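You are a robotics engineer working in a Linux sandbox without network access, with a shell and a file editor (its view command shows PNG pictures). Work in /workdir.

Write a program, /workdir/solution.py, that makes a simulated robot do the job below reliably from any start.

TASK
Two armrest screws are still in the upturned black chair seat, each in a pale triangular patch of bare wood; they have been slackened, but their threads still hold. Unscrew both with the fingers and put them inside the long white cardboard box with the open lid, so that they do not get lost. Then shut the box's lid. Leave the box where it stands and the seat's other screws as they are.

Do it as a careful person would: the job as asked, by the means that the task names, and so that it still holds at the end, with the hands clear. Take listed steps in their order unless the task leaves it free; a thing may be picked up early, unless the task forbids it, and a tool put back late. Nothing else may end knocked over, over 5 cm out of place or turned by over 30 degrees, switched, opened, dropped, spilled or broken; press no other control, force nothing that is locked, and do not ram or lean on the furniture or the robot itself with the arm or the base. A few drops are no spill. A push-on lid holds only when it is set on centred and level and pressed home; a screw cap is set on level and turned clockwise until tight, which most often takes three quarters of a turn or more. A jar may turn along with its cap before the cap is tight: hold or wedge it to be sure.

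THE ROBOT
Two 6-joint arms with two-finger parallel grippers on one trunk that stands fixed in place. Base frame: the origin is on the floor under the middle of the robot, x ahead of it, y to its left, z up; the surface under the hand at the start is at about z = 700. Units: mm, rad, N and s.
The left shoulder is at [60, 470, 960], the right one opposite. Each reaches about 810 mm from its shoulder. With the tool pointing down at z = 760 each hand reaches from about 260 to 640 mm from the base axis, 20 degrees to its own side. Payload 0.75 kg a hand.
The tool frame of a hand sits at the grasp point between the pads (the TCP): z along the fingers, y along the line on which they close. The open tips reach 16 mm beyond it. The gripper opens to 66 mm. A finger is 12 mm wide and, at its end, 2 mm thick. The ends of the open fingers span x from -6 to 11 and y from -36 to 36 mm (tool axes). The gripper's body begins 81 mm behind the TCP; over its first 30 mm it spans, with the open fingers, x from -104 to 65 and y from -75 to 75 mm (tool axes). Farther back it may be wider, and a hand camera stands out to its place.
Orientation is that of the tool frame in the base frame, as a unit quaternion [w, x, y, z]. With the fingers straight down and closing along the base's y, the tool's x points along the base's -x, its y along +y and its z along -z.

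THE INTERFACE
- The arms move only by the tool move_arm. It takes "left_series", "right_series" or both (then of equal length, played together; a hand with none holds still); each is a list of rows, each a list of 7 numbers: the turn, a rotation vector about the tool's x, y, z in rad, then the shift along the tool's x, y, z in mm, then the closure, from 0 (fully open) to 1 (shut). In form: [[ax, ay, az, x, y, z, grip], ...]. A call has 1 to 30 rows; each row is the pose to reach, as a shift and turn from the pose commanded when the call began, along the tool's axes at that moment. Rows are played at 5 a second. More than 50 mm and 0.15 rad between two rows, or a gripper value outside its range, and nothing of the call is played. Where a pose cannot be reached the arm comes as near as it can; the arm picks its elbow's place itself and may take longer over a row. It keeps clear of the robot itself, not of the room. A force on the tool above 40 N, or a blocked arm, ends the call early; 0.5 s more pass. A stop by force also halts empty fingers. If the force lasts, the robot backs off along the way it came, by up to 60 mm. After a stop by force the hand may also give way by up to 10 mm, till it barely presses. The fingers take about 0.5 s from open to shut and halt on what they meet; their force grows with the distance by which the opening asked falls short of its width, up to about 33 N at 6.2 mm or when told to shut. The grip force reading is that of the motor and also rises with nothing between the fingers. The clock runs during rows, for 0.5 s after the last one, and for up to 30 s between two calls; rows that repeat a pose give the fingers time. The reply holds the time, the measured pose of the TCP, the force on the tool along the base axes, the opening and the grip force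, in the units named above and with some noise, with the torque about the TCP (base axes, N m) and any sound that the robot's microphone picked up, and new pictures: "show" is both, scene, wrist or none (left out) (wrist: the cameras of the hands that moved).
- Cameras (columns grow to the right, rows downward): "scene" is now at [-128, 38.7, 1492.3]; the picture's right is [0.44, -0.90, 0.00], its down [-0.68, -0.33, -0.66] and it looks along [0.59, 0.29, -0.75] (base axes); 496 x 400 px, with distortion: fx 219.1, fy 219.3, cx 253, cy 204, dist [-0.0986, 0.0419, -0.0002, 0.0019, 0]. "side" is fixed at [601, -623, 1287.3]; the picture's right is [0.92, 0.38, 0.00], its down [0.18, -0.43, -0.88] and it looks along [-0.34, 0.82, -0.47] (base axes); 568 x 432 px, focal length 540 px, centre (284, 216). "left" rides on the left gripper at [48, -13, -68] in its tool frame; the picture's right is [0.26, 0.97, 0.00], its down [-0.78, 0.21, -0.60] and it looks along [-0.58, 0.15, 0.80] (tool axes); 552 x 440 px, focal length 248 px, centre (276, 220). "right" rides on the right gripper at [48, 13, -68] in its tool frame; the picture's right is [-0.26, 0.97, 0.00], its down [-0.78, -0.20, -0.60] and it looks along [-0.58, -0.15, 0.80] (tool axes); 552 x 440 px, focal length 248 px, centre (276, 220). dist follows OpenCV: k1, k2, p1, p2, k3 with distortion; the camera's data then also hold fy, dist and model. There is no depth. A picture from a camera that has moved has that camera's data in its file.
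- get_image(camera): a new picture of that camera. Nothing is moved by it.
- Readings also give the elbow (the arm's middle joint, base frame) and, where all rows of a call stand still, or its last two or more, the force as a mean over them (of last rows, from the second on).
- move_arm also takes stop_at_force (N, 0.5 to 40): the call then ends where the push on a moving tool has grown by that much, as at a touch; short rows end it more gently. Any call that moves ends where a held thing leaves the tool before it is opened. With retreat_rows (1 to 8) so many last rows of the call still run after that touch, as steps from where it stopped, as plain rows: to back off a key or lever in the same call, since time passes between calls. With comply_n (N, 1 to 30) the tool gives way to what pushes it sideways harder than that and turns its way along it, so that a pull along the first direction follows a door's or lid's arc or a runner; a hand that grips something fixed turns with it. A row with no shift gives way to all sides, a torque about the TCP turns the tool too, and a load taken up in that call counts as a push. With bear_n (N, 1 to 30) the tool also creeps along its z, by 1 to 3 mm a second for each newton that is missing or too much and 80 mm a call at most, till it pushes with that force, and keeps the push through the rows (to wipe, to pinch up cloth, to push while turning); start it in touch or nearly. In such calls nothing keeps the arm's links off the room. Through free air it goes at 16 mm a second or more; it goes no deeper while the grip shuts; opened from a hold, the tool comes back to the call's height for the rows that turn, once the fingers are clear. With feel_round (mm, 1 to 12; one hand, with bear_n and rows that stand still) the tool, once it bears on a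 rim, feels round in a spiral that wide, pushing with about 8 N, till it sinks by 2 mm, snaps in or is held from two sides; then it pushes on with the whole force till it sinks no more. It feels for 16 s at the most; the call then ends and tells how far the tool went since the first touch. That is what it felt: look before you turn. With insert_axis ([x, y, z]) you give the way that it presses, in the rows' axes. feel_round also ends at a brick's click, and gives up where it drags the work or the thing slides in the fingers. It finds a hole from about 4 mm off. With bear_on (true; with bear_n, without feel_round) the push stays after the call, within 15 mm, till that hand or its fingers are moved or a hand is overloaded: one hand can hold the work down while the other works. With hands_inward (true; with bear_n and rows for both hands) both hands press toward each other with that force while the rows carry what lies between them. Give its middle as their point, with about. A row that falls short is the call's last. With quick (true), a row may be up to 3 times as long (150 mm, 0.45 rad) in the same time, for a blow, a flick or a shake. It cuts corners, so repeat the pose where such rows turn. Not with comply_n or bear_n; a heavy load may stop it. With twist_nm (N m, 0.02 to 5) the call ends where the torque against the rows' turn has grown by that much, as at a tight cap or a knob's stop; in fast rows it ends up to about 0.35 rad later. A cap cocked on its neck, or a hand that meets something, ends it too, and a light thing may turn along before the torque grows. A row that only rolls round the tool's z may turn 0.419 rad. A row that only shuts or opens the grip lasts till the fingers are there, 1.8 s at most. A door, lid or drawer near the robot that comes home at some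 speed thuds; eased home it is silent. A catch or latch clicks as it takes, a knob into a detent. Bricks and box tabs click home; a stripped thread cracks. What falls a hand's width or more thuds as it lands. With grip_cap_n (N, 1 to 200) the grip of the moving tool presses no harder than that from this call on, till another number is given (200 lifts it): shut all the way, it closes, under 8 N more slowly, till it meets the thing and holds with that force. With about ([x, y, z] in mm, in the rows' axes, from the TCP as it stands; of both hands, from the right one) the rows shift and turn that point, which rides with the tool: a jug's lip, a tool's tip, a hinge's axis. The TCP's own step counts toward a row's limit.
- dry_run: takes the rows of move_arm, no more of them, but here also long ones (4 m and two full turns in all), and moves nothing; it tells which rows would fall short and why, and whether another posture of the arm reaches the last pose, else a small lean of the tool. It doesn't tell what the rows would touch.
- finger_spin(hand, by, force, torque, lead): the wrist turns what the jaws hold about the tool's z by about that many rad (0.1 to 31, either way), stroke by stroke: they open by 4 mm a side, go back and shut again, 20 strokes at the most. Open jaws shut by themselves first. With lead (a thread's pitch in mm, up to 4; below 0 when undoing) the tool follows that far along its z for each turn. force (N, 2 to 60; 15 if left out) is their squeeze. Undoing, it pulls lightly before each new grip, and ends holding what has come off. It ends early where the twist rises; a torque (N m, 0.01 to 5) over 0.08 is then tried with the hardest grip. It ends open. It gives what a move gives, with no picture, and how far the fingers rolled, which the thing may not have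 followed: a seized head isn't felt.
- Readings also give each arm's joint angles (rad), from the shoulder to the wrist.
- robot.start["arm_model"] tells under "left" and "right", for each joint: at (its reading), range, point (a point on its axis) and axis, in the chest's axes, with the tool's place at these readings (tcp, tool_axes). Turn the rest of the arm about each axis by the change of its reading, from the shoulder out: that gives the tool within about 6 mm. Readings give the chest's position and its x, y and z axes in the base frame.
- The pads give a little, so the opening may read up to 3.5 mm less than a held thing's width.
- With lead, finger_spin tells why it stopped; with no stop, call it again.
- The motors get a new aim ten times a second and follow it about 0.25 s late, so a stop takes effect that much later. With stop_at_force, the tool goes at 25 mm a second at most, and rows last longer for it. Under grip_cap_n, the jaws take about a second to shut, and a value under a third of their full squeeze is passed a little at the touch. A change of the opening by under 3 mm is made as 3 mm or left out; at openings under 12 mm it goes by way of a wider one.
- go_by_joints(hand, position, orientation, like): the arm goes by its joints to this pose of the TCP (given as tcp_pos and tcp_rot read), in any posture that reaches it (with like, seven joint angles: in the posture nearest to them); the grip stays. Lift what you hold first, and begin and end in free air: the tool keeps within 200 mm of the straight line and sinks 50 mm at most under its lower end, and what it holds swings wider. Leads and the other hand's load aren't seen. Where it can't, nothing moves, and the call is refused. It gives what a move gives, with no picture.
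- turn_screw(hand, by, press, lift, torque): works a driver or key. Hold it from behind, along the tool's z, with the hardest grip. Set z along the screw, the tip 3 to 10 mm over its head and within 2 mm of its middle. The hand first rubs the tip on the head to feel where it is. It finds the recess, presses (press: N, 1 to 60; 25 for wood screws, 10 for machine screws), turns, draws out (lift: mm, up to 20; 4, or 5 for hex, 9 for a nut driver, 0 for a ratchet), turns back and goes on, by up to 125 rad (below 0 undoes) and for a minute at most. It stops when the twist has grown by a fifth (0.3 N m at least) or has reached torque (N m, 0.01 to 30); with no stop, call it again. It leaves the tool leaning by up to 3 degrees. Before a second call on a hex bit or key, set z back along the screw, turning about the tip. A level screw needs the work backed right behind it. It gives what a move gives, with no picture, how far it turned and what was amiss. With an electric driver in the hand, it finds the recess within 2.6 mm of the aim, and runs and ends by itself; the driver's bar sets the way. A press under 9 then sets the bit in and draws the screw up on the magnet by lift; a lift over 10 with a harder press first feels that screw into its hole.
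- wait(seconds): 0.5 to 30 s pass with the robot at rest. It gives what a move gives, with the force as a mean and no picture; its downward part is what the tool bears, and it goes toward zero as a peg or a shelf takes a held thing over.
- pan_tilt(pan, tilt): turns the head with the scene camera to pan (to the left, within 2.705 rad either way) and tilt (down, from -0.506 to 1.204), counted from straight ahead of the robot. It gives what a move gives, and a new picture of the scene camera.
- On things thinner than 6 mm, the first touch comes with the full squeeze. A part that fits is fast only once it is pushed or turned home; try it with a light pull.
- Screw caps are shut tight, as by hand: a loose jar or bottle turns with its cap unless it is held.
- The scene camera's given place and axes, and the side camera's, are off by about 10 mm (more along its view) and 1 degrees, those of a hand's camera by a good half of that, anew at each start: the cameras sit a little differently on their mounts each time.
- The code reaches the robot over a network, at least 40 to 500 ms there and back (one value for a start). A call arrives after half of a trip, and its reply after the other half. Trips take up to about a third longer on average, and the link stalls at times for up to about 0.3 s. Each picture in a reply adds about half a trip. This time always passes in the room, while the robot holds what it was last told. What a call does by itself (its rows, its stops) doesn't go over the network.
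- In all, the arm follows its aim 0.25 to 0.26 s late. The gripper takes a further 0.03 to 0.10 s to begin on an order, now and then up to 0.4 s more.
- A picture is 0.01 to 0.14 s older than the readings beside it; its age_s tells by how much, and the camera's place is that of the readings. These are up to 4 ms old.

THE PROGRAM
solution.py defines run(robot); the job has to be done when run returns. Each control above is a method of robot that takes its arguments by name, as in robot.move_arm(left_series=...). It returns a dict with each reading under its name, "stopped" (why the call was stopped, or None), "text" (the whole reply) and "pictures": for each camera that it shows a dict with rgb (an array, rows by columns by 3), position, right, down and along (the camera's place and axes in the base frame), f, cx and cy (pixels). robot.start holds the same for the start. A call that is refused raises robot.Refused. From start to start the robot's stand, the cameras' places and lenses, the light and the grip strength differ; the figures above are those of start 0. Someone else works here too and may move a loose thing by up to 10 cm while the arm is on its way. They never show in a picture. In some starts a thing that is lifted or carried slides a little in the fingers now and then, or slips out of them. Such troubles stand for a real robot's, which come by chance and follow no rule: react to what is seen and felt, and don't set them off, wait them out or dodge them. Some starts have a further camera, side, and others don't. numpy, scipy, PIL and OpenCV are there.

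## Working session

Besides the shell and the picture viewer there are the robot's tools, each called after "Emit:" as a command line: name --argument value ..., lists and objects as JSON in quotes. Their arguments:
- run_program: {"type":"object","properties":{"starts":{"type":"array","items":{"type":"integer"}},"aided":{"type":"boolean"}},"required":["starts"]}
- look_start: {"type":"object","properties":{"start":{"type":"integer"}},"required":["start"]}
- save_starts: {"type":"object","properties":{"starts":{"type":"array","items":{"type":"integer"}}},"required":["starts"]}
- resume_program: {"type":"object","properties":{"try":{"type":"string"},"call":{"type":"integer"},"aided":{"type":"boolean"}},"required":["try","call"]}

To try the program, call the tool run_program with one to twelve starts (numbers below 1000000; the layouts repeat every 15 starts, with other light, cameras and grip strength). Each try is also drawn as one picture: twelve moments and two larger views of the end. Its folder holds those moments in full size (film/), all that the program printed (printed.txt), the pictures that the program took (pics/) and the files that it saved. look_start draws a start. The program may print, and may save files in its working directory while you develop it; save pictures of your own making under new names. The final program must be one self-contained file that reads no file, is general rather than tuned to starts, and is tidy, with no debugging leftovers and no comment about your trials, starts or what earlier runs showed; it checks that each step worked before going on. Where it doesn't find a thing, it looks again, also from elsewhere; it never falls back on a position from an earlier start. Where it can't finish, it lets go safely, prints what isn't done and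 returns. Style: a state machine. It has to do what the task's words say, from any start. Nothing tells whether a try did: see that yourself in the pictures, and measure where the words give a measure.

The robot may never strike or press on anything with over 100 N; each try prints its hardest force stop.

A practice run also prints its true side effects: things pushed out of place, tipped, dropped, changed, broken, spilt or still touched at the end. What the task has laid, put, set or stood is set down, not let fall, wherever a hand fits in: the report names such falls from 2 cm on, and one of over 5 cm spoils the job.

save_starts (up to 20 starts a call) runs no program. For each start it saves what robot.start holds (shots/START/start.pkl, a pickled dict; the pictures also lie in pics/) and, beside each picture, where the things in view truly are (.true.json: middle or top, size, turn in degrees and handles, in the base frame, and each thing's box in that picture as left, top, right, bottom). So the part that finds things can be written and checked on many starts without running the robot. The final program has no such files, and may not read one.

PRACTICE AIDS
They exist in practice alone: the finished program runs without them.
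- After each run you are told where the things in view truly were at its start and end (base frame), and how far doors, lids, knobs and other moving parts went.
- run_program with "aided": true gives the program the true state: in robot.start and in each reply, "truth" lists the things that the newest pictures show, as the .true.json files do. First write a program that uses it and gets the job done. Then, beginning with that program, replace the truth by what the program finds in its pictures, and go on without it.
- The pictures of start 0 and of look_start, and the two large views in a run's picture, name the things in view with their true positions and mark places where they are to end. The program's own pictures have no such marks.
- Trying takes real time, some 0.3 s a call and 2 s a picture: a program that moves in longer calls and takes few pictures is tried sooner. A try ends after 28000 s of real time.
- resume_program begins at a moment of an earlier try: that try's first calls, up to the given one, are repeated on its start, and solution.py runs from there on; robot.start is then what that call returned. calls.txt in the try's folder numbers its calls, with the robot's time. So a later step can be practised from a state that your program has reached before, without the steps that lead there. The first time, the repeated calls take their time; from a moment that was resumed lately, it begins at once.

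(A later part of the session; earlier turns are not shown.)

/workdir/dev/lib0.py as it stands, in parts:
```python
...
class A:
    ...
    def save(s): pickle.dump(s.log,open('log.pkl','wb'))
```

View /workdir/m.png

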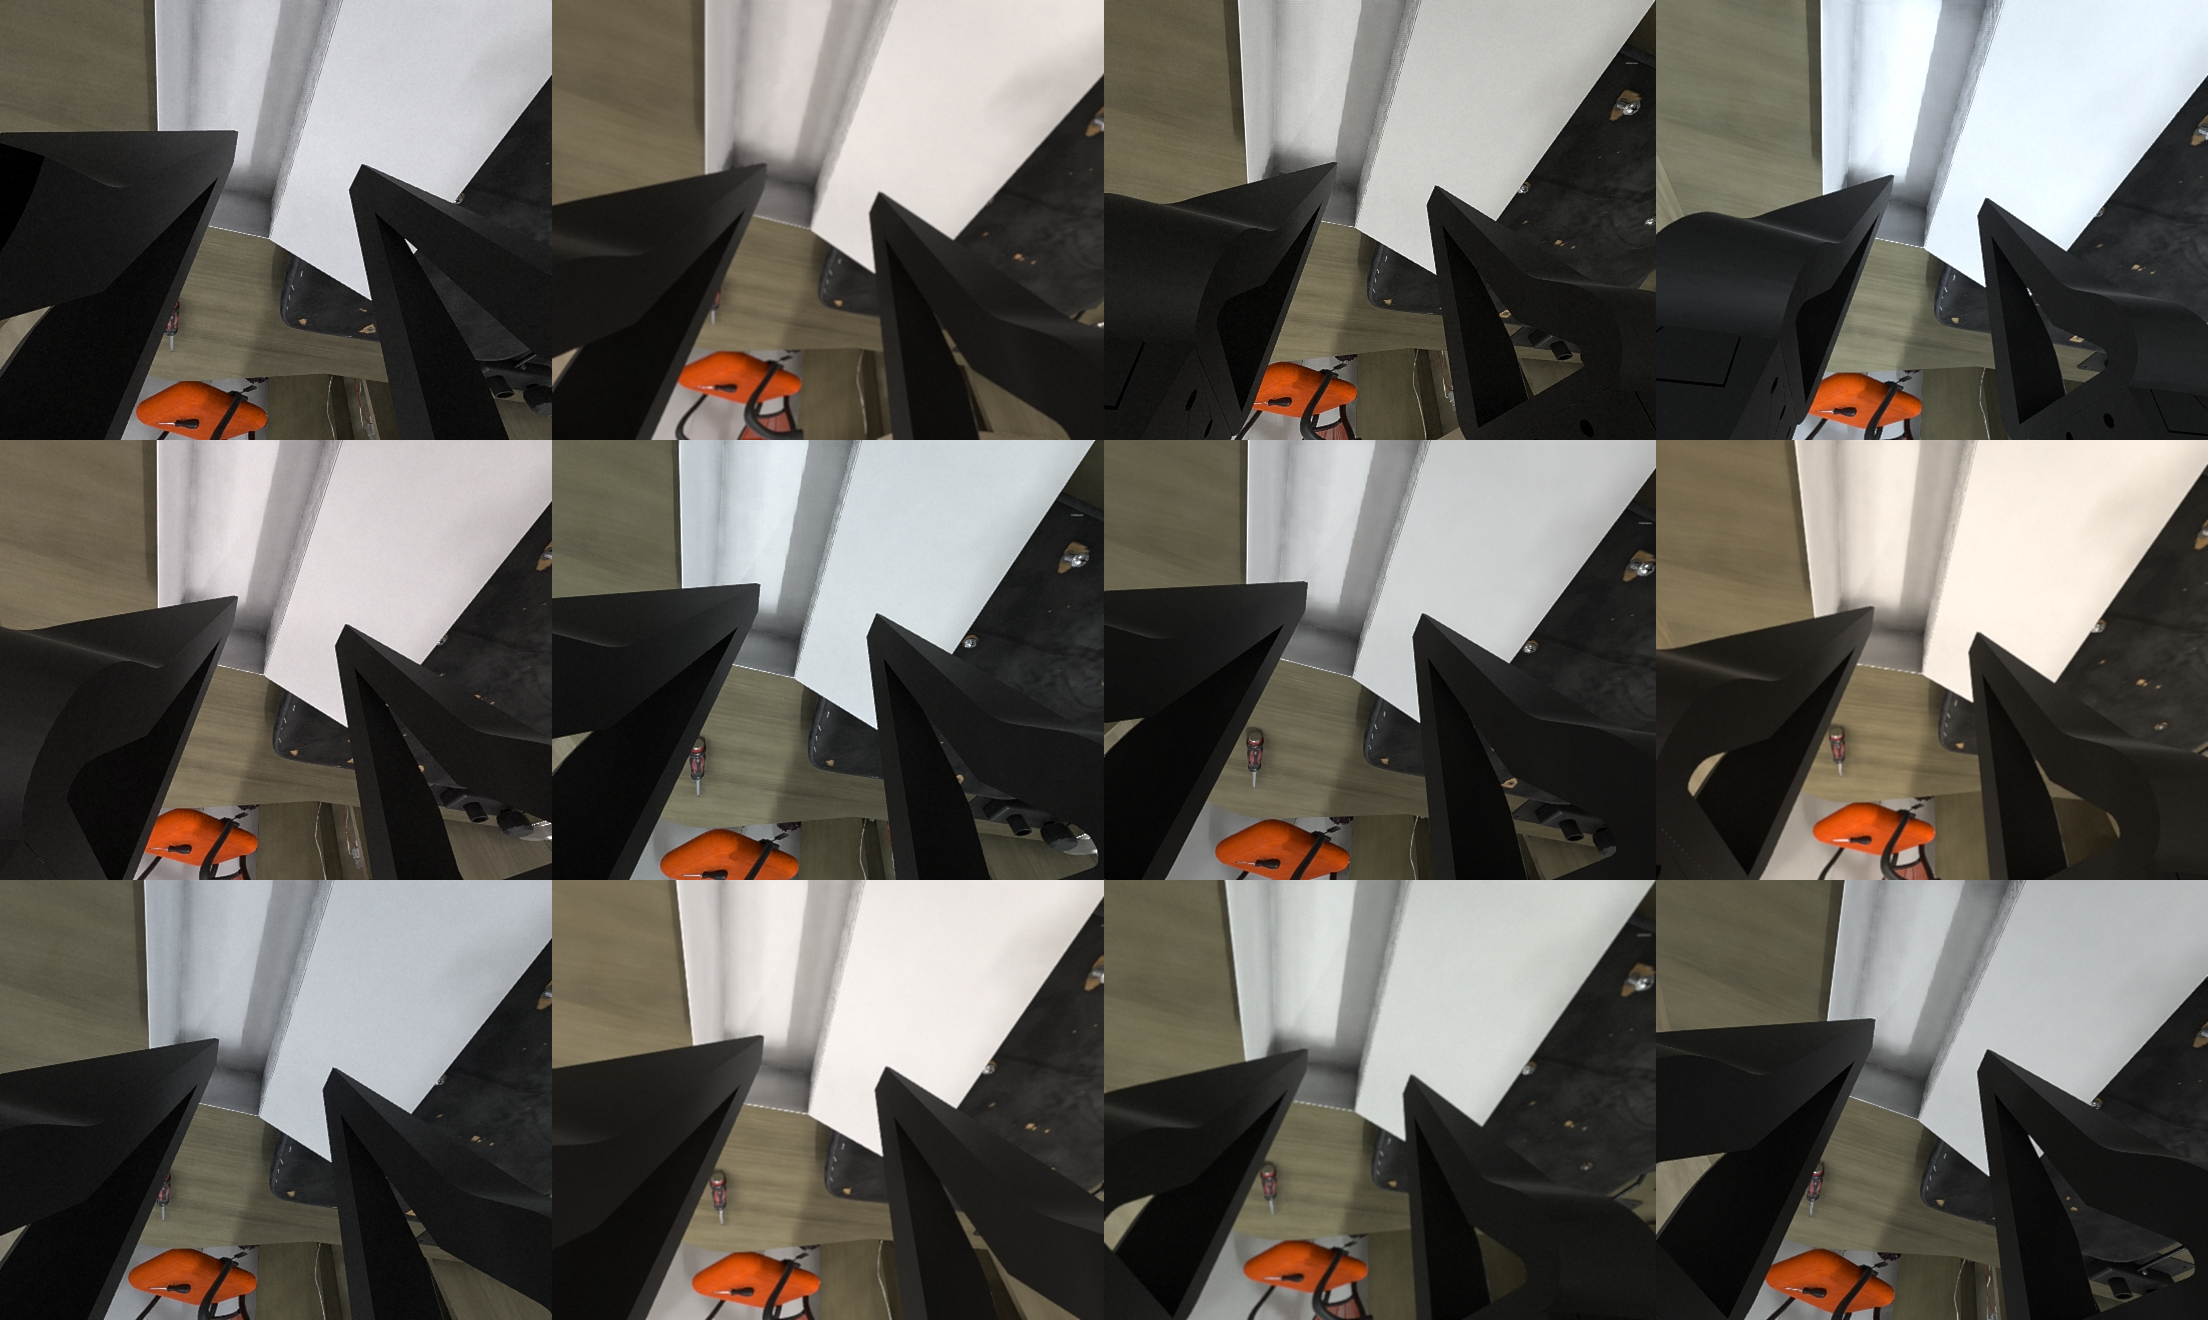

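```bash
cd /workdir; python3 - <<'E'
import pickle,numpy as np
from PIL import Image
S=[0,3,6]
M=Image.new('RGB',(750*2,420*3))
for i,s in enumerate(S):
    L=dict(pickle.load(open(f'runs/004_start{s}/log.pkl','rb')))
    for j,t in enumerate(['box0.6','box0.8']):
        im=L[t]['pictures']['left']['rgb'][110:250,180:430].astype(float)/255
        im=(im**.5*255).astype('uint8')
        M.paste(Image.fromarray(im).resize((750,420),Image.BICUBIC),(j*750,i*420))
M.save('m.png')
E
```

```text
(no output)
```

View /workdir/m.png

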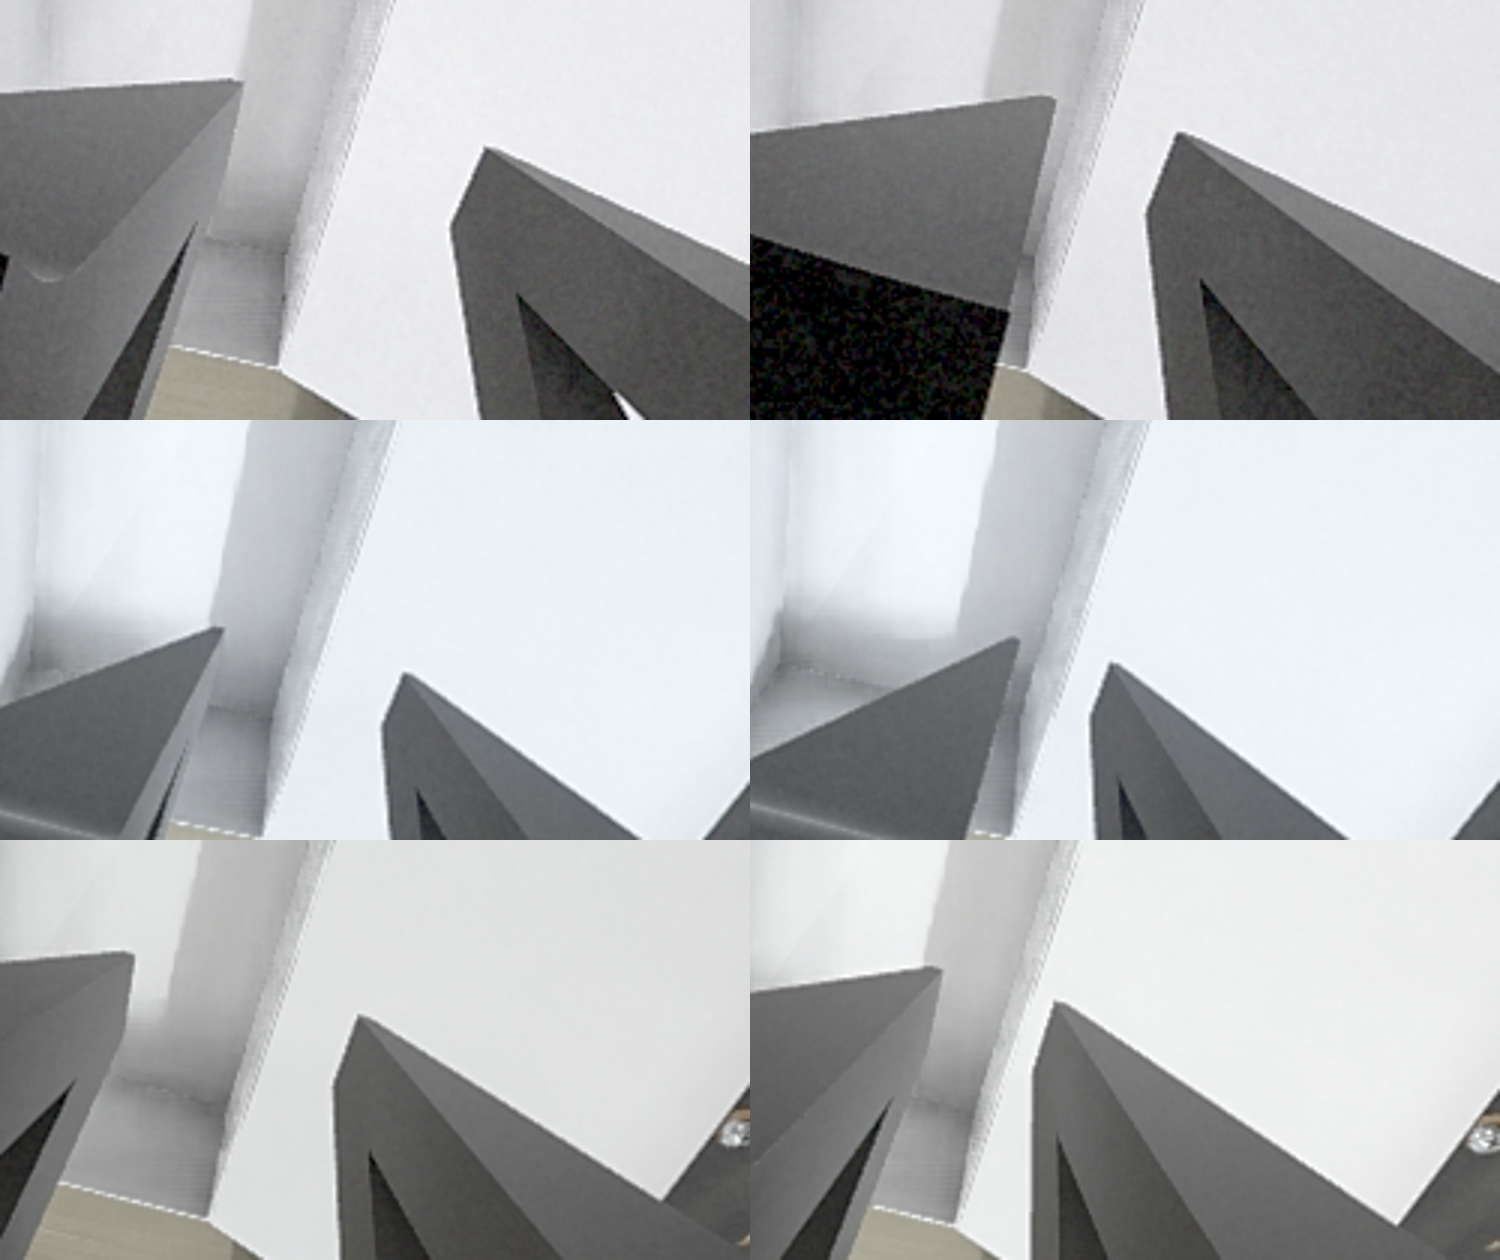

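```bash
cd /workdir; cat > dev/fingerfit.py <<'E'
import pickle,numpy as np,cv2
from scipy.spatial.transform import Rotation as Ro
from scipy.optimize import least_squares
from scipy.ndimage import map_coordinates, gaussian_filter
np.set_printoptions(precision=2,suppress=True,linewidth=200)
S=[0,1,2,3,4,5,6,7,8,9,10,14]
Rn=np.array([[0.256,0.967,0],[0,0,0],[-0.5765,0.1525,0.8028]]); Rn[0]/=np.linalg.norm(Rn[0]); Rn[2]-=Rn[0]*(Rn[0]@Rn[2]); Rn[2]/=np.linalg.norm(Rn[2]); Rn[1]=np.cross(Rn[2],Rn[0]); Rn=Rn.T
C0=np.array([47.5,-12.6,-68.4]); F=248.4
def proj(P,c):
    q=(P-C0-c[:3])@(Ro.from_rotvec(c[3:]).as_matrix()@Rn)
    return q[...,:2]/q[...,2:]*F+[276,220]
# m: per finger
def chain(m,w,sg):
    xa,xb,yi,yo,ox,oy,ix,iy=m
    P=np.array([[ox,oy,-14],[xa,yo,16],[xa,yi,16],[xb,yi,16],[ix,iy,-14]],float)
    P[:,1]=sg*(P[:,1]+w/2); return P
def samples(P):
    out=[];seg=[]
    for k,n,lo,hi in ((0,14,.0,.94),(2,5,.2,.8),(3,14,.06,1)):
        t=np.linspace(lo,hi,n)[:,None]; out.append(P[k]*(1-t)+P[k+1]*t); seg+= [k]*n
    return np.vstack(out),np.array(seg)
def snap(g,U,N,r):
    t=np.arange(-r-2,r+2.01,.25)
    Q=U[:,None]+t[None,:,None]*N[:,None]
    v=map_coordinates(g,[Q[...,1]-.5,Q[...,0]-.5],order=1,mode='nearest')
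    d=v[:,8:]-v[:,:-8]; tt=t[4:-4]
    i=np.clip(d.argmax(1),4,len(tt)-5); ar=np.arange(len(U))
    w=np.clip(np.stack([d[ar,i+k] for k in range(-4,5)],1)-.4*d[ar,i][:,None],0,None)+1e-6
    off=tt[i]+(w*np.arange(-4,5)*.25).sum(1)/w.sum(1)
    return U+off[:,None]*N,d[ar,i]
def normals(V,seg,sg):
    e=V[seg+1]-V[seg]; e/=np.linalg.norm(e,axis=1)[:,None]
    return np.c_[e[:,1],-e[:,0]]*-sg
m0=np.array([6,-6,0,2,14,12,-14,0.])
data={}
for s in S:
    L=dict(pickle.load(open(f'runs/004_start{s}/log.pkl','rb')))
    data[s]=[(L[t]['left_grip_width'],gaussian_filter(L[t]['pictures']['left']['rgb'].astype(float).mean(2),.6)) for t in ('box66','box0.4')]
cam={}
for s in S:
    w,g=data[s][1]
    G=np.stack(np.meshgrid(*[np.arange(-24,24.1,1.5)]*3,indexing='ij'),-1).reshape(-1,3)
    sc=0
    for sg in(-1,1):
        P=chain(m0,w,sg); X,seg=samples(P); N=normals(proj(P,np.zeros(6)),seg,sg)
        k=X[:,2]>4
        q=(X[k][None]-C0-G[:,None])@Rn; U=q[...,:2]/q[...,2:]*F+[276,220]
        f=lambda Q: g[np.clip(Q[...,1].astype(int),0,439),np.clip(Q[...,0].astype(int),0,551)]
        sc=sc+(f(U+4*N[k])-f(U-4*N[k])).sum(1)
    cam[s]=np.r_[G[sc.argmax()],0,0,0]
M=np.r_[m0,m0]
for it,r in enumerate((12,10,6,4,3,2,2)):
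    obs=[]
    for i,s in enumerate(S):
        for w,g in data[s]:
            for j,sg in enumerate((-1,1)):
                P=chain(M[j*8:j*8+8],w,sg); X,seg=samples(P); N=normals(proj(P,cam[s]),seg,sg)
                E,st=snap(g,proj(X,cam[s]),N,r); k=st>25
                obs.append((i,w,j,sg,E[k],seg[k]))
    def res(x,full=False):
        out=[]
        for i,w,j,sg,E,seg in obs:
            V=proj(chain(x[j*8:j*8+8],w,sg),x[16+6*i:22+6*i]); out.append(((E-V[seg])*normals(V,seg,sg)).sum(1)/.3)
        if full: return out
        c=x[16:].reshape(-1,6)
        return np.r_[np.concatenate(out),(c[:,:3]/20).ravel(),(c[:,3:]/.01).ravel(),(x[:16]-np.r_[m0,m0])/np.tile([2,2,1,.3,20,20,20,1],2),(x[0]+x[1]+x[8]+x[9])*10,(x[2]-x[10])*10]
    o=least_squares(res,np.r_[M,np.concatenate([cam[s] for s in S])],loss='soft_l1',x_scale=np.r_[np.ones(16),np.tile([1,1,1,.01,.01,.01],12)],max_nfev=15)
    M=o.x[:16]
    for i,s in enumerate(S): cam[s]=o.x[16+6*i:22+6*i]
    rr=np.concatenate(res(o.x,True))*.3
    print(it,M,np.median(abs(rr)),(abs(rr)>1).mean())
for s in S: print(s,cam[s][:3],np.degrees(cam[s][3:]))
pickle.dump((M,cam),open('dev/fingerfit.pkl','wb'))
E
time python3 dev/fingerfit.py
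```

```text
0 [  5.19  -4.83  -0.07   1.91  11.4   14.85 -16.05   3.16   4.98  -4.72  -0.06   1.86  11.62  13.52 -16.23   3.35] 0.10775437219887607 0.04672897196261682
1 [  5.01  -5.01  -0.05   1.84  11.11  14.68 -16.08   3.05   4.89  -4.88  -0.04   1.51  11.23  13.84 -16.27   3.27] 0.08629793733230517 0.03497501784439686
2 [  4.99  -5.    -0.05   1.84  11.07  14.65 -16.05   3.02   4.9   -4.89  -0.05   1.46  11.13  14.01 -16.29   3.26] 0.08413394796346818 0.02656137832017229
3 [  5.    -4.99  -0.06   1.84  11.05  14.68 -15.99   2.99   4.9   -4.9   -0.06   1.45  11.09  14.08 -16.25   3.21] 0.08197189693315465 0.0136986301369863
4 [  4.99  -5.    -0.06   1.83  11.03  14.74 -15.93   2.96   4.9   -4.9   -0.05   1.43  11.1   14.04 -16.2    3.19] 0.07918065878553178 0.007936507936507936
5 [  4.99  -5.    -0.06   1.83  11.01  14.75 -15.95   2.97   4.91  -4.9   -0.06   1.42  11.08  14.11 -16.17   3.17] 0.07869865070656701 0.0057553956834532375
6 [  4.99  -5.01  -0.06   1.83  11.01  14.77 -15.95   2.97   4.91  -4.9   -0.06   1.4   11.08  14.12 -16.18   3.18] 0.078159616781317 0.0057553956834532375
0 [-17.13  -2.47  10.25] [-0.06 -0.38  0.23]
1 [-3.55  3.99  6.93] [ 0.36 -0.17  0.02]
2 [ 0.15 -2.26 -4.46] [-0.63 -0.46  0.62]
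3 [ 5.56 -3.74 -8.07] [ 0.38  0.25 -0.04]
4 [-7.12 -3.43  2.85] [ 0.12  0.23 -0.26]
5 [-9.97  6.02  5.55] [-0.36  0.21  0.1 ]
6 [-9.22  7.57  4.15] [-0.07  0.13 -0.86]
7 [-0.01  4.11 -0.18] [0.54 0.25 0.3 ]
8 [-6.5   2.28  7.34] [ 0.08  0.17 -0.09]
9 [-8.08  3.52 12.24] [-0.18 -0.56 -0.15]
10 [ 2.79  7.83 -0.01] [ 0.    0.02 -0.28]
14 [-9.72  3.06  2.76] [-0.17 -0.73 -0.52]
real	0m8.654s
user	0m12.471s
sys	0m0.154s
```

```bash
cd /workdir
cat > dev/lib1.py <<'E'
import numpy as np, pickle, cv2
from scipy.spatial.transform import Rotation as Ro
np.set_printoptions(precision=1,suppress=True,linewidth=200)
DOWN=np.array([[-1.,0,0],[0,1,0],[0,0,-1]])
def Rz(a): return Ro.from_rotvec([0,0,a]).as_matrix()
def rot(q): return Ro.from_quat([*q[1:],q[0]]).as_matrix()
class A:
    def __init__(s,robot):
        s.robot=robot; s.r=robot.start; s.g={'left':0.,'right':0.}; s.log=[]; s.f=open('out.txt','w')
        s.cmd={h:s.pose(h) for h in ('left','right')}
        s.keep(s.r,'start')
    def pr(s,*a): print(*a,file=s.f,flush=True)
    def keep(s,r,tag=''):
        if 'left_tcp_pos' in r: s.r=r
        r['cmd']=dict(s.cmd); s.log.append((tag,r)); return r
    def pose(s,h): return np.array(s.r[h+'_tcp_pos']),rot(s.r[h+'_tcp_rot'])
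    def play(s,h,poses,tag='',**kw):
        p0,R0=s.cmd[h]
        rows=[[*map(float,Ro.from_matrix(R0.T@R).as_rotvec()),*map(float,R0.T@(p-p0)),s.g[h]] for p,R in poses]
        r=s.robot.move_arm(**{h+'_series':rows},**kw)
        s.cmd[h]=poses[-1]; s.keep(r,tag); s.say(h,tag); return r
    def goto(s,h,p=None,R=None,g=None,step=30,tag='',hold=0,dither=None,**kw):
        p0,R0=s.cmd[h]
        p=p0 if p is None else np.array(p,float); R=R0 if R is None else R
        w=Ro.from_matrix(R0.T@R).as_rotvec()
        if g is not None: s.g[h]=g
        n=int(max(1,np.ceil(np.linalg.norm(p-p0)/step),np.ceil(np.linalg.norm(w)/.12)))
        poses=[(p0+(p-p0)*k/n,R0@Ro.from_rotvec(w*k/n).as_matrix()) for k in range(1,n+1)]
        if dither is not None: poses+=[(p+d,R) for d in dither]
        poses+=[(p,R)]*hold
        return s.play(h,poses,tag,**kw)
    def roll(s,h,ang,tag='roll',dz=0,rate=.35,hold=1,**kw):
        p,R=s.cmd[h]; n=int(np.ceil(abs(ang)/rate))
        rows=[[0,0,ang*min(k,n)/n,0,0,-dz*min(k,n)/n,s.g[h]] for k in range(1,n+1+hold)]
        r=s.robot.move_arm(**{h+'_series':rows},**kw)
        s.cmd[h]=(p-R[:,2]*dz,R@Rz(ang)); s.keep(r,tag); s.say(h,tag); return r
    def say(s,h,tag=''):
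        r=s.r; pp,R=s.pose(h); p,Rc=s.cmd[h]
        s.pr(f"{tag:8s} t={r['time_s']:5.1f} p={pp} off={pp-p} a={np.degrees(Ro.from_matrix(R@Rc.T).as_rotvec())} F={r[h+'_force']} T={r[h+'_ft_torque']} w={r[h+'_grip_width']} ff={r[h+'_finger_force']} {r['stopped'] or ''}")
    def pic(s,c,tag=''):
        r=s.robot.get_image(camera=c); s.keep(r,tag); return r
    def save(s): pickle.dump(s.log,open('log.pkl','wb'))
E
cat > dev/e4.py <<'E'
def run(robot):
    a=A(robot)
    T=robot.start['truth']
    s=[t for t in T if t['name']=='chair seat'][0]['centre']
    x,y=s[0]-175.7,s[1]+64
    a.goto('left',[x,y,900],DOWN,g=.5,tag='hov',hold=3,show='wrist')
    for i in range(3): a.goto('left',tag='stay',hold=4)
    for d in ([0,0,-50],[0,0,-30],[10,0,0],[0,10,0],[0,0,10],[-10,-10,-10]):
        a.goto('left',a.cmd['left'][0]+d,tag='step',hold=2,show='wrist' if d[2]<0 else 'none')
        a.goto('left',tag='stay',hold=4)
        e=a.cmd['left'][0]-a.pose('left')[0]
        a.goto('left',tag='kick',dither=[e,e,e],hold=1)
        e=a.cmd['left'][0]-a.pose('left')[0]
        a.goto('left',tag='kick2',dither=[e*1.5]*3,hold=1)
    for d in ([10,0,0],[0,10,0],[0,0,10],[-10,-10,-10]):
        k=np.arange(16); D=np.c_[np.cos(k*np.pi/2),np.sin(k*np.pi/2),np.cos(k*np.pi/3)]*(7*(1-k/16))[:,None]
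        a.goto('left',a.cmd['left'][0]+d,tag='dith',dither=D,hold=1)
        a.goto('left',tag='stay',hold=4)
    a.goto('left',[x,y,815],tag='low',hold=3,show='wrist')
    a.roll('left',-1.5,hold=3,show='wrist')
    a.roll('left',3,hold=3,show='wrist')
    a.roll('left',1.5,hold=3,show='wrist')
    a.roll('left',-3,hold=3,show='wrist')
    a.goto('left',[x,y-115,900],DOWN,tag='hov',hold=3,show='wrist')
    a.goto('left',[x,y-115,850],DOWN,tag='hov',hold=3,show='wrist')
    a.goto('left',[x,y-115,815],DOWN,tag='low',hold=3,show='wrist')
    a.roll('left',-1.5,hold=3,show='wrist')
    a.roll('left',3,hold=3,show='wrist')
    a.roll('left',1.5,hold=3,show='wrist')
    a.save()
E
cat dev/lib1.py dev/e4.py > solution.py
```

```text
(no output)
```

Emit:
run_program --starts '[0,3,9,14]' --aided true

```text
start 0: the program ran to its end; ended at 98 s after 47 calls; force stops 0; side effects: none; picture: runs/005_start0/film.png
truly, at the start (base frame, mm): chair seat middle [463.0, 246.0, 728.0], turned -90.0 degrees; long white box lid middle [350.0, 29.0, 814.0], turned to 150.0 degrees (shut 0.0, open 150.0); armrest screw middle [287.0, 195.0, 762.0], turned -90.0 degrees; armrest screw middle [287.0, 310.0, 762.0], turned -90.0 degrees; plate screw middle [393.0, 160.0, 750.0], turned -90.0 degrees; plate screw middle [393.0, 365.0, 750.0], turned -90.0 degrees; long white box middle [350.0, -80.0, 742.0], turned 0.0 degrees; plate screw middle [535.0, 160.0, 750.0], turned -90.0 degrees; plate screw middle [535.0, 365.0, 750.0], turned -90.0 degrees
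truly, at the end (base frame, mm): chair seat middle [463.0, 246.0, 728.0], turned -90.0 degrees; long white box lid middle [350.0, 29.0, 814.0], turned to 150.0 degrees (shut 0.0, open 150.0); armrest screw middle [287.0, 195.0, 762.0], turned -90.0 degrees; plate screw middle [393.0, 160.0, 750.0], turned -90.0 degrees; armrest screw middle [287.0, 310.0, 762.0], turned -90.0 degrees; corner screw middle [300.0, 76.0, 750.0], turned -90.0 degrees; plate screw middle [535.0, 160.0, 750.0], turned -90.0 degrees; long white box middle [350.0, -80.0, 742.0], turned 0.0 degrees
truly, parts that move: long white box lid turns from 0 (shut) to 150 (open) degrees: 150 at the start, 150 to 150 on the way, 150 at the end; tilt lock lever slides from 0 (shut) to 20 (open) mm: 0 at the start, 0 to 0 on the way, 0 at the end

start 3: the program ran to its end; ended at 92 s after 47 calls; force stops 0; side effects: none; picture: runs/005_start3/film.png
truly, at the start (base frame, mm): chair seat middle [462.0, 246.0, 728.0], turned -90.0 degrees; long white box lid middle [350.0, 29.0, 814.0], turned to 150.0 degrees (shut 0.0, open 150.0); long white box middle [350.0, -80.0, 742.0], turned 0.0 degrees; corner screw middle [300.0, 76.0, 750.0], turned -90.0 degrees; armrest screw middle [287.0, 195.0, 762.0], turned -90.0 degrees; armrest screw middle [287.0, 310.0, 762.0], turned -90.0 degrees; plate screw middle [393.0, 160.0, 750.0], turned -90.0 degrees; plate screw middle [393.0, 365.0, 750.0], turned -90.0 degrees; plate screw middle [535.0, 160.0, 750.0], turned -90.0 degrees; plate screw middle [535.0, 365.0, 750.0], turned -90.0 degrees
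truly, at the end (base frame, mm): chair seat middle [462.0, 246.0, 728.0], turned -90.0 degrees; long white box lid middle [350.0, 29.0, 814.0], turned to 150.0 degrees (shut 0.0, open 150.0); armrest screw middle [287.0, 195.0, 762.0], turned -90.0 degrees; plate screw middle [393.0, 160.0, 750.0], turned -90.0 degrees; armrest screw middle [287.0, 310.0, 762.0], turned -90.0 degrees; corner screw middle [300.0, 76.0, 750.0], turned -90.0 degrees; plate screw middle [393.0, 365.0, 750.0], turned -90.0 degrees; plate screw middle [535.0, 160.0, 750.0], turned -90.0 degrees; long white box middle [350.0, -80.0, 742.0], turned 0.0 degrees; plate screw middle [535.0, 365.0, 750.0], turned -90.0 degrees
truly, parts that move: long white box lid turns from 0 (shut) to 150 (open) degrees: 150 at the start, 150 to 150 on the way, 150 at the end; tilt lock lever slides from 0 (shut) to 20 (open) mm: 0 at the start, 0 to 0 on the way, 0 at the end

start 9: the program ran to its end; ended at 110 s after 47 calls; force stops 0; side effects: none; picture: runs/005_start9/film.png
truly, at the start (base frame, mm): chair seat middle [513.0, 346.0, 728.0], turned -90.0 degrees; long white box lid middle [400.0, 129.0, 814.0], turned to 150.0 degrees (shut 0.0, open 150.0); plate screw middle [443.0, 465.0, 750.0], turned -90.0 degrees; armrest screw middle [337.0, 410.0, 762.0], turned -90.0 degrees; armrest screw middle [337.0, 295.0, 762.0], turned -90.0 degrees; plate screw middle [443.0, 260.0, 750.0], turned -90.0 degrees; plate screw middle [585.0, 465.0, 750.0], turned -90.0 degrees; long white box middle [400.0, 20.0, 742.0], turned 0.0 degrees; plate screw middle [585.0, 260.0, 750.0], turned -90.0 degrees; tilt lock lever middle [616.0, 644.0, 721.0], slid to 0.0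 (shut 0.0, open 20.0)
truly, at the end (base frame, mm): chair seat middle [513.0, 346.0, 728.0], turned -90.0 degrees; long white box lid middle [400.0, 129.0, 814.0], turned to 150.0 degrees (shut 0.0, open 150.0); armrest screw middle [337.0, 295.0, 762.0], turned -90.0 degrees; armrest screw middle [337.0, 410.0, 762.0], turned -90.0 degrees; plate screw middle [443.0, 260.0, 750.0], turned -90.0 degrees; corner screw middle [350.0, 176.0, 750.0], turned -90.0 degrees; plate screw middle [443.0, 465.0, 750.0], turned -90.0 degrees; plate screw middle [585.0, 260.0, 750.0], turned -90.0 degrees; long white box middle [400.0, 20.0, 742.0], turned 0.0 degrees; plate screw middle [585.0, 465.0, 750.0], turned -90.0 degrees
truly, parts that move: long white box lid turns from 0 (shut) to 150 (open) degrees: 150 at the start, 150 to 150 on the way, 150 at the end; tilt lock lever slides from 0 (shut) to 20 (open) mm: 0 at the start, 0 to 0 on the way, 0 at the end

start 14: the program ran to its end; ended at 111 s after 47 calls; force stops 0; side effects: none; picture: runs/005_start14/film.png
truly, at the start (base frame, mm): chair seat middle [512.0, 296.0, 728.0], turned -90.0 degrees; long white box lid middle [400.0, 79.0, 814.0], turned to 150.0 degrees (shut 0.0, open 150.0); long white box middle [400.0, -30.0, 742.0], turned 0.0 degrees; corner screw middle [350.0, 126.0, 750.0], turned -90.0 degrees; armrest screw middle [337.0, 245.0, 762.0], turned -90.0 degrees; plate screw middle [443.0, 210.0, 750.0], turned -90.0 degrees; armrest screw middle [337.0, 360.0, 762.0], turned -90.0 degrees; plate screw middle [443.0, 415.0, 750.0], turned -90.0 degrees; plate screw middle [585.0, 210.0, 750.0], turned -90.0 degrees
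truly, at the end (base frame, mm): chair seat middle [512.0, 296.0, 728.0], turned -90.0 degrees; long white box lid middle [400.0, 79.0, 814.0], turned to 150.0 degrees (shut 0.0, open 150.0); armrest screw middle [337.0, 245.0, 762.0], turned -90.0 degrees; plate screw middle [443.0, 210.0, 750.0], turned -90.0 degrees; corner screw middle [350.0, 126.0, 750.0], turned -90.0 degrees; armrest screw middle [337.0, 360.0, 762.0], turned -90.0 degrees; plate screw middle [443.0, 415.0, 750.0], turned -90.0 degrees; plate screw middle [585.0, 210.0, 750.0], turned -90.0 degrees; long white box middle [400.0, -30.0, 742.0], turned 0.0 degrees; plate screw middle [585.0, 415.0, 750.0], turned -90.0 degrees
truly, parts that move: long white box lid turns from 0 (shut) to 150 (open) degrees: 150 at the start, 150 to 150 on the way, 150 at the end; tilt lock lever slides from 0 (shut) to 20 (open) mm: 0 at the start, 0 to 0 on the way, 0 at the end
```

```bash
cd /workdir; cut -c1-135 runs/005_start0/out.txt | sed 's/ T=.*//; s/p=\[[^]]*\] //' ; echo; sed 's/ a=.*//; s/p=\[[^]]*\] //; s/t=.....//' runs/005_start14/out.txt | paste - - - - | cut -c1-170
```

```text
hov      t=  2.8 off=[-1.6  0.6 -0.5] a=[ 0.6  0.7 -0.1] F=[13.1, -9.6, -0.8]
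stay     t=  4.6 off=[-1.9  0.8 -0.6] a=[0.6 0.7 0. ] F=[10.8, -7.7, -1.8]
stay     t=  6.4 off=[-2.1  1.  -0.6] a=[0.6 0.7 0. ] F=[8.9, -7.7, -2.6]
stay     t=  8.1 off=[-2.   1.3 -0.8] a=[0.6 0.7 0. ] F=[8.5, -7.2, -1.9]
step     t=  9.6 off=[ 3.  -0.9  7.9] a=[-0.6 -0.7  0. ] F=[2.1, -1.9, 8.6]
stay     t= 11.4 off=[ 2.6 -0.7  7.5] a=[-0.6 -0.6  0. ] F=[1.0, -0.8, 6.8]
kick     t= 13.1 off=[-1.   0.7  0.5] a=[-0.1  0.  -0.1] F=[-7.1, 5.6, -3.6]
kick2    t= 14.9 off=[ 0.3 -0.2  1.7] a=[-0.3 -0.2 -0.2] F=[-1.7, 2.1, 1.2]
step     t= 16.3 off=[ 3.1 -2.4  5.5] a=[-0.6 -0.7 -0.1] F=[2.3, -0.4, 7.6]
stay     t= 18.0 off=[ 2.7 -2.3  5.2] a=[-0.6 -0.6 -0.1] F=[1.7, -0.2, 7.4]
kick     t= 19.7 off=[-1.   0.4  0.9] a=[-0.3 -0.2 -0.1] F=[-4.2, 4.3, -2.1]
kick2    t= 21.4 off=[ 0.4 -1.3  1.3] a=[-0.3 -0.3 -0.2] F=[-1.7, 0.7, 0.6]
step     t= 22.7 off=[-1.5  0.8  2.4] a=[-0.3 -0.3  0. ] F=[-10.9, 6.4, 1.5]
stay     t= 24.4 off=[-1.1  0.5  2.6] a=[-0.5 -0.3  0. ] F=[-9.3, 6.6, 1.6]
kick     t= 26.1 off=[-1.2  0.9  0. ] a=[-0.2  0.   0. ] F=[-7.4, 4.4, -1.6]
kick2    t= 27.8 off=[ 1.6 -1.3  1.8] a=[-0.5 -0.2  0. ] F=[-3.2, 3.2, 1.1]
step     t= 29.1 off=[ 1.2 -2.7 -0.6] a=[0.  0.2 0. ] F=[7.7, -5.8, 0.0]
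stay     t= 30.8 off=[ 0.9 -2.5 -0.7] a=[0.  0.2 0. ] F=[5.2, -4.3, -0.6]
kick     t= 32.5 off=[ 0.   0.6 -1.6] a=[ 0.1  0.5 -0.1] F=[2.3, -0.9, -2.1]
kick2    t= 34.2 off=[-0.7 -0.3 -1.6] a=[ 0.1  0.6 -0.1] F=[1.2, -1.4, -2.2]
step     t= 35.5 off=[-2.9  1.1 -6.4] a=[ 0.5  1.  -0.1] F=[3.4, -0.7, -10.9]
stay     t= 37.2 off=[-2.7  0.8 -6.1] a=[ 0.3  0.9 -0.1] F=[3.5, -1.5, -11.2]
kick     t= 38.9 off=[-0.2 -0.8 -0.7] a=[ 0.1  0.6 -0.1] F=[6.9, -3.9, -2.3]
kick2    t= 40.6 off=[-0.1 -0.5 -0.7] a=[0.1 0.5 0. ] F=[8.3, -5.2, -4.7]
step     t= 41.9 off=[ 0.4 -0.3  4.2] a=[-0.3 -0.3 -0.1] F=[5.7, -2.1, 4.6]
stay     t= 43.7 off=[ 0.  -0.1  3.9] a=[-0.3 -0.2 -0.1] F=[4.4, -2.3, 3.7]
kick     t= 45.5 off=[ 0.3 -1.3  2.2] a=[-0.3 -0.3 -0.1] F=[0.7, 1.5, -1.5]
kick2    t= 47.2 off=[ 0.1 -1.   2. ] a=[-0.3 -0.3 -0.1] F=[-1.7, 0.0, -1.5]
dith     t= 51.5 off=[ 0.  -0.9 -0.4] a=[-0.1  0.2  0. ] F=[-0.6, 0.0, -2.2]
stay     t= 53.2 off=[ 0.1 -1.  -0.3] a=[-0.1  0.2  0. ] F=[0.6, 0.2, -2.3]
dith     t= 57.5 off=[-0.2 -0.8  0.2] a=[-0.2  0.1  0. ] F=[0.0, -0.7, -0.5]
stay     t= 59.2 off=[-0.2 -0.8  0.3] a=[-0.2  0.1  0. ] F=[-0.2, -0.1, -0.5]
dith     t= 63.5 off=[-1.8  0.4 -1.7] a=[0.1 0.6 0. ] F=[3.1, -0.4, -1.8]
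stay     t= 65.2 off=[-1.7  0.3 -1.6] a=[0.1 0.5 0. ] F=[3.6, -1.6, -3.4]
dith     t= 69.5 off=[-1.1  0.4 -0.5] a=[0.  0.3 0. ] F=[1.8, 0.9, -1.7]
stay     t= 71.2 off=[-1.3 -0.3 -0.6] a=[ 0.   0.3 -0.1] F=[-0.9, 0.9, -0.6]
low      t= 72.7 off=[ 1.6 -2.3  4.5] a=[-0.5 -0.5 -0.1] F=[0.0, -0.4, 6.7]
roll     t= 75.1 off=[ 1.7 -1.9  3.6] a=[-0.5 -0.5 -0.2] F=[3.9, -1.6, 4.8]
roll     t= 78.3 off=[ 0.8 -1.7  3.1] a=[-0.5 -0.2  0.2] F=[2.0, -0.5, 4.5]
roll     t= 80.8 off=[ 0.8 -1.9  3. ] a=[-0.6 -0.3  0.3] F=[-1.7, 0.3, 5.5]
roll     t= 84.0 off=[ 1.  -1.9  2.8] a=[-0.5 -0.5 -0.5] F=[-1.9, 0.7, 2.3]
hov      t= 86.4 off=[1.7 3.4 2.4] a=[-0.3 -0.2 -0.2] F=[-8.8, 10.8, -1.8]
hov      t= 88.2 off=[ 3.  -1.1  5.6] a=[-0.7 -0.5 -0.1] F=[0.7, -2.1, 7.5]
low      t= 90.0 off=[ 3.6 -1.6  4.5] a=[-0.6 -0.6 -0.1] F=[2.6, -2.3, 6.0]
roll     t= 92.4 off=[ 2.8 -1.2  3.6] a=[-0.3 -0.5 -0.2] F=[2.8, -3.6, 2.0]
roll     t= 95.6 off=[ 2.  -0.6  2.9] a=[-0.2 -0.4  0.4] F=[1.5, -0.4, 3.1]
roll     t= 98.0 off=[ 1.6 -0.9  2.7] a=[-0.2 -0.5  0.1] F=[-4.0, 4.3, 2.3]

hov       off=[ 2.  -4.   3.2]	stay      off=[ 1.8 -3.7  2.8]	stay      off=[ 1.5 -3.8  2.6]	stay      off=[ 1.3 -3.6  2.3]
step      off=[ 3.7 -3.9  3.5]	stay      off=[ 3.3 -3.7  2.8]	kick      off=[-1.4 -0.3 -1.1]	kick2     off=[ 0.7 -1.5  0.9]
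step      off=[ 3.8 -3.3  4.2]	stay      off=[ 3.3 -3.2  3.7]	kick      off=[ 0.1 -1.3  0.8]	kick2     off=[ 0.2 -1.5  1.1]
step      off=[-1.  -3.2  2.1]	stay      off=[-0.6 -3.2  2.3]	kick      off=[ 0.1 -0.8  0.1]	kick2     off=[-0.2 -0.9  0.1]
step      off=[-0.7 -3.1 -1.5]	stay      off=[-1.  -2.9 -1.6]	kick      off=[-0.3 -1.  -1.4]	kick2     off=[-0.4 -1.1 -1.3]
step      off=[-4.3 -0.2 -8.2]	stay      off=[-3.9 -0.5 -7.6]	kick      off=[ 1.  -1.5 -1.8]	kick2     off=[-1.7 -0.4 -2.8]
step      off=[ 2.8 -1.9  3.1]	stay      off=[ 2.4 -2.3  2.8]	kick      off=[-1.1 -1.1  0.9]	kick2     off=[-0.1 -1.6  1.2]
dith      off=[-1.7 -1.8 -1.2]	stay      off=[-1.5 -1.9 -1.1]	dith      off=[-0.5 -2.1 -2.1]	stay      off=[-0.5 -2.  -2. ]
dith      off=[-0.4 -1.5 -1.5]	stay      off=[-0.2 -1.7 -1.4]	dith      off=[-1.2 -1.6 -1.6]	stay      off=[-1.2 -1.7 -1.5]
low       off=[ 2.  -2.8  3.6]	roll      off=[ 2.1 -3.3  3.1]	roll      off=[ 0.8 -3.4  2.7]	roll      off=[ 1.  -3.1  2.5]
roll      off=[ 0.7 -2.5  2.1]	hov       off=[-1.4  1.7 -7.4]	hov       off=[ 3.3 -2.1  5.6]	low       off=[ 4.6 -3.2  6. ]
roll      off=[ 2.3 -1.9  3. ]	roll      off=[ 0.8 -2.   2.3]	roll      off=[ 1.  -1.6  2.2]	
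```

```bash
cd /workdir
python3 - <<'E'
import pickle,numpy as np
from PIL import Image
S=[0,3,9,14]
M=Image.new('RGB',(300*7,260*4))
for i,s in enumerate(S):
    L=[(t,r) for t,r in pickle.load(open(f'runs/005_start{s}/log.pkl','rb')) if t!='start' and r.get('pictures')]
    print([t for t,r in L])
    for j,k in enumerate([4,5,7,10,11,12,14]):
        im=L[k][1]['pictures']['left']['rgb'][60:190,215:365]
        M.paste(Image.fromarray(im).resize((300,260),Image.BICUBIC),(j*300,i*260))
M.save('m.png')
E
```

```text
['hov', 'step', 'step', 'step', 'low', 'roll', 'roll', 'roll', 'roll', 'hov', 'hov', 'low', 'roll', 'roll', 'roll']
['hov', 'step', 'step', 'step', 'low', 'roll', 'roll', 'roll', 'roll', 'hov', 'hov', 'low', 'roll', 'roll', 'roll']
['hov', 'step', 'step', 'step', 'low', 'roll', 'roll', 'roll', 'roll', 'hov', 'hov', 'low', 'roll', 'roll', 'roll']
['hov', 'step', 'step', 'step', 'low', 'roll', 'roll', 'roll', 'roll', 'hov', 'hov', 'low', 'roll', 'roll', 'roll']
```

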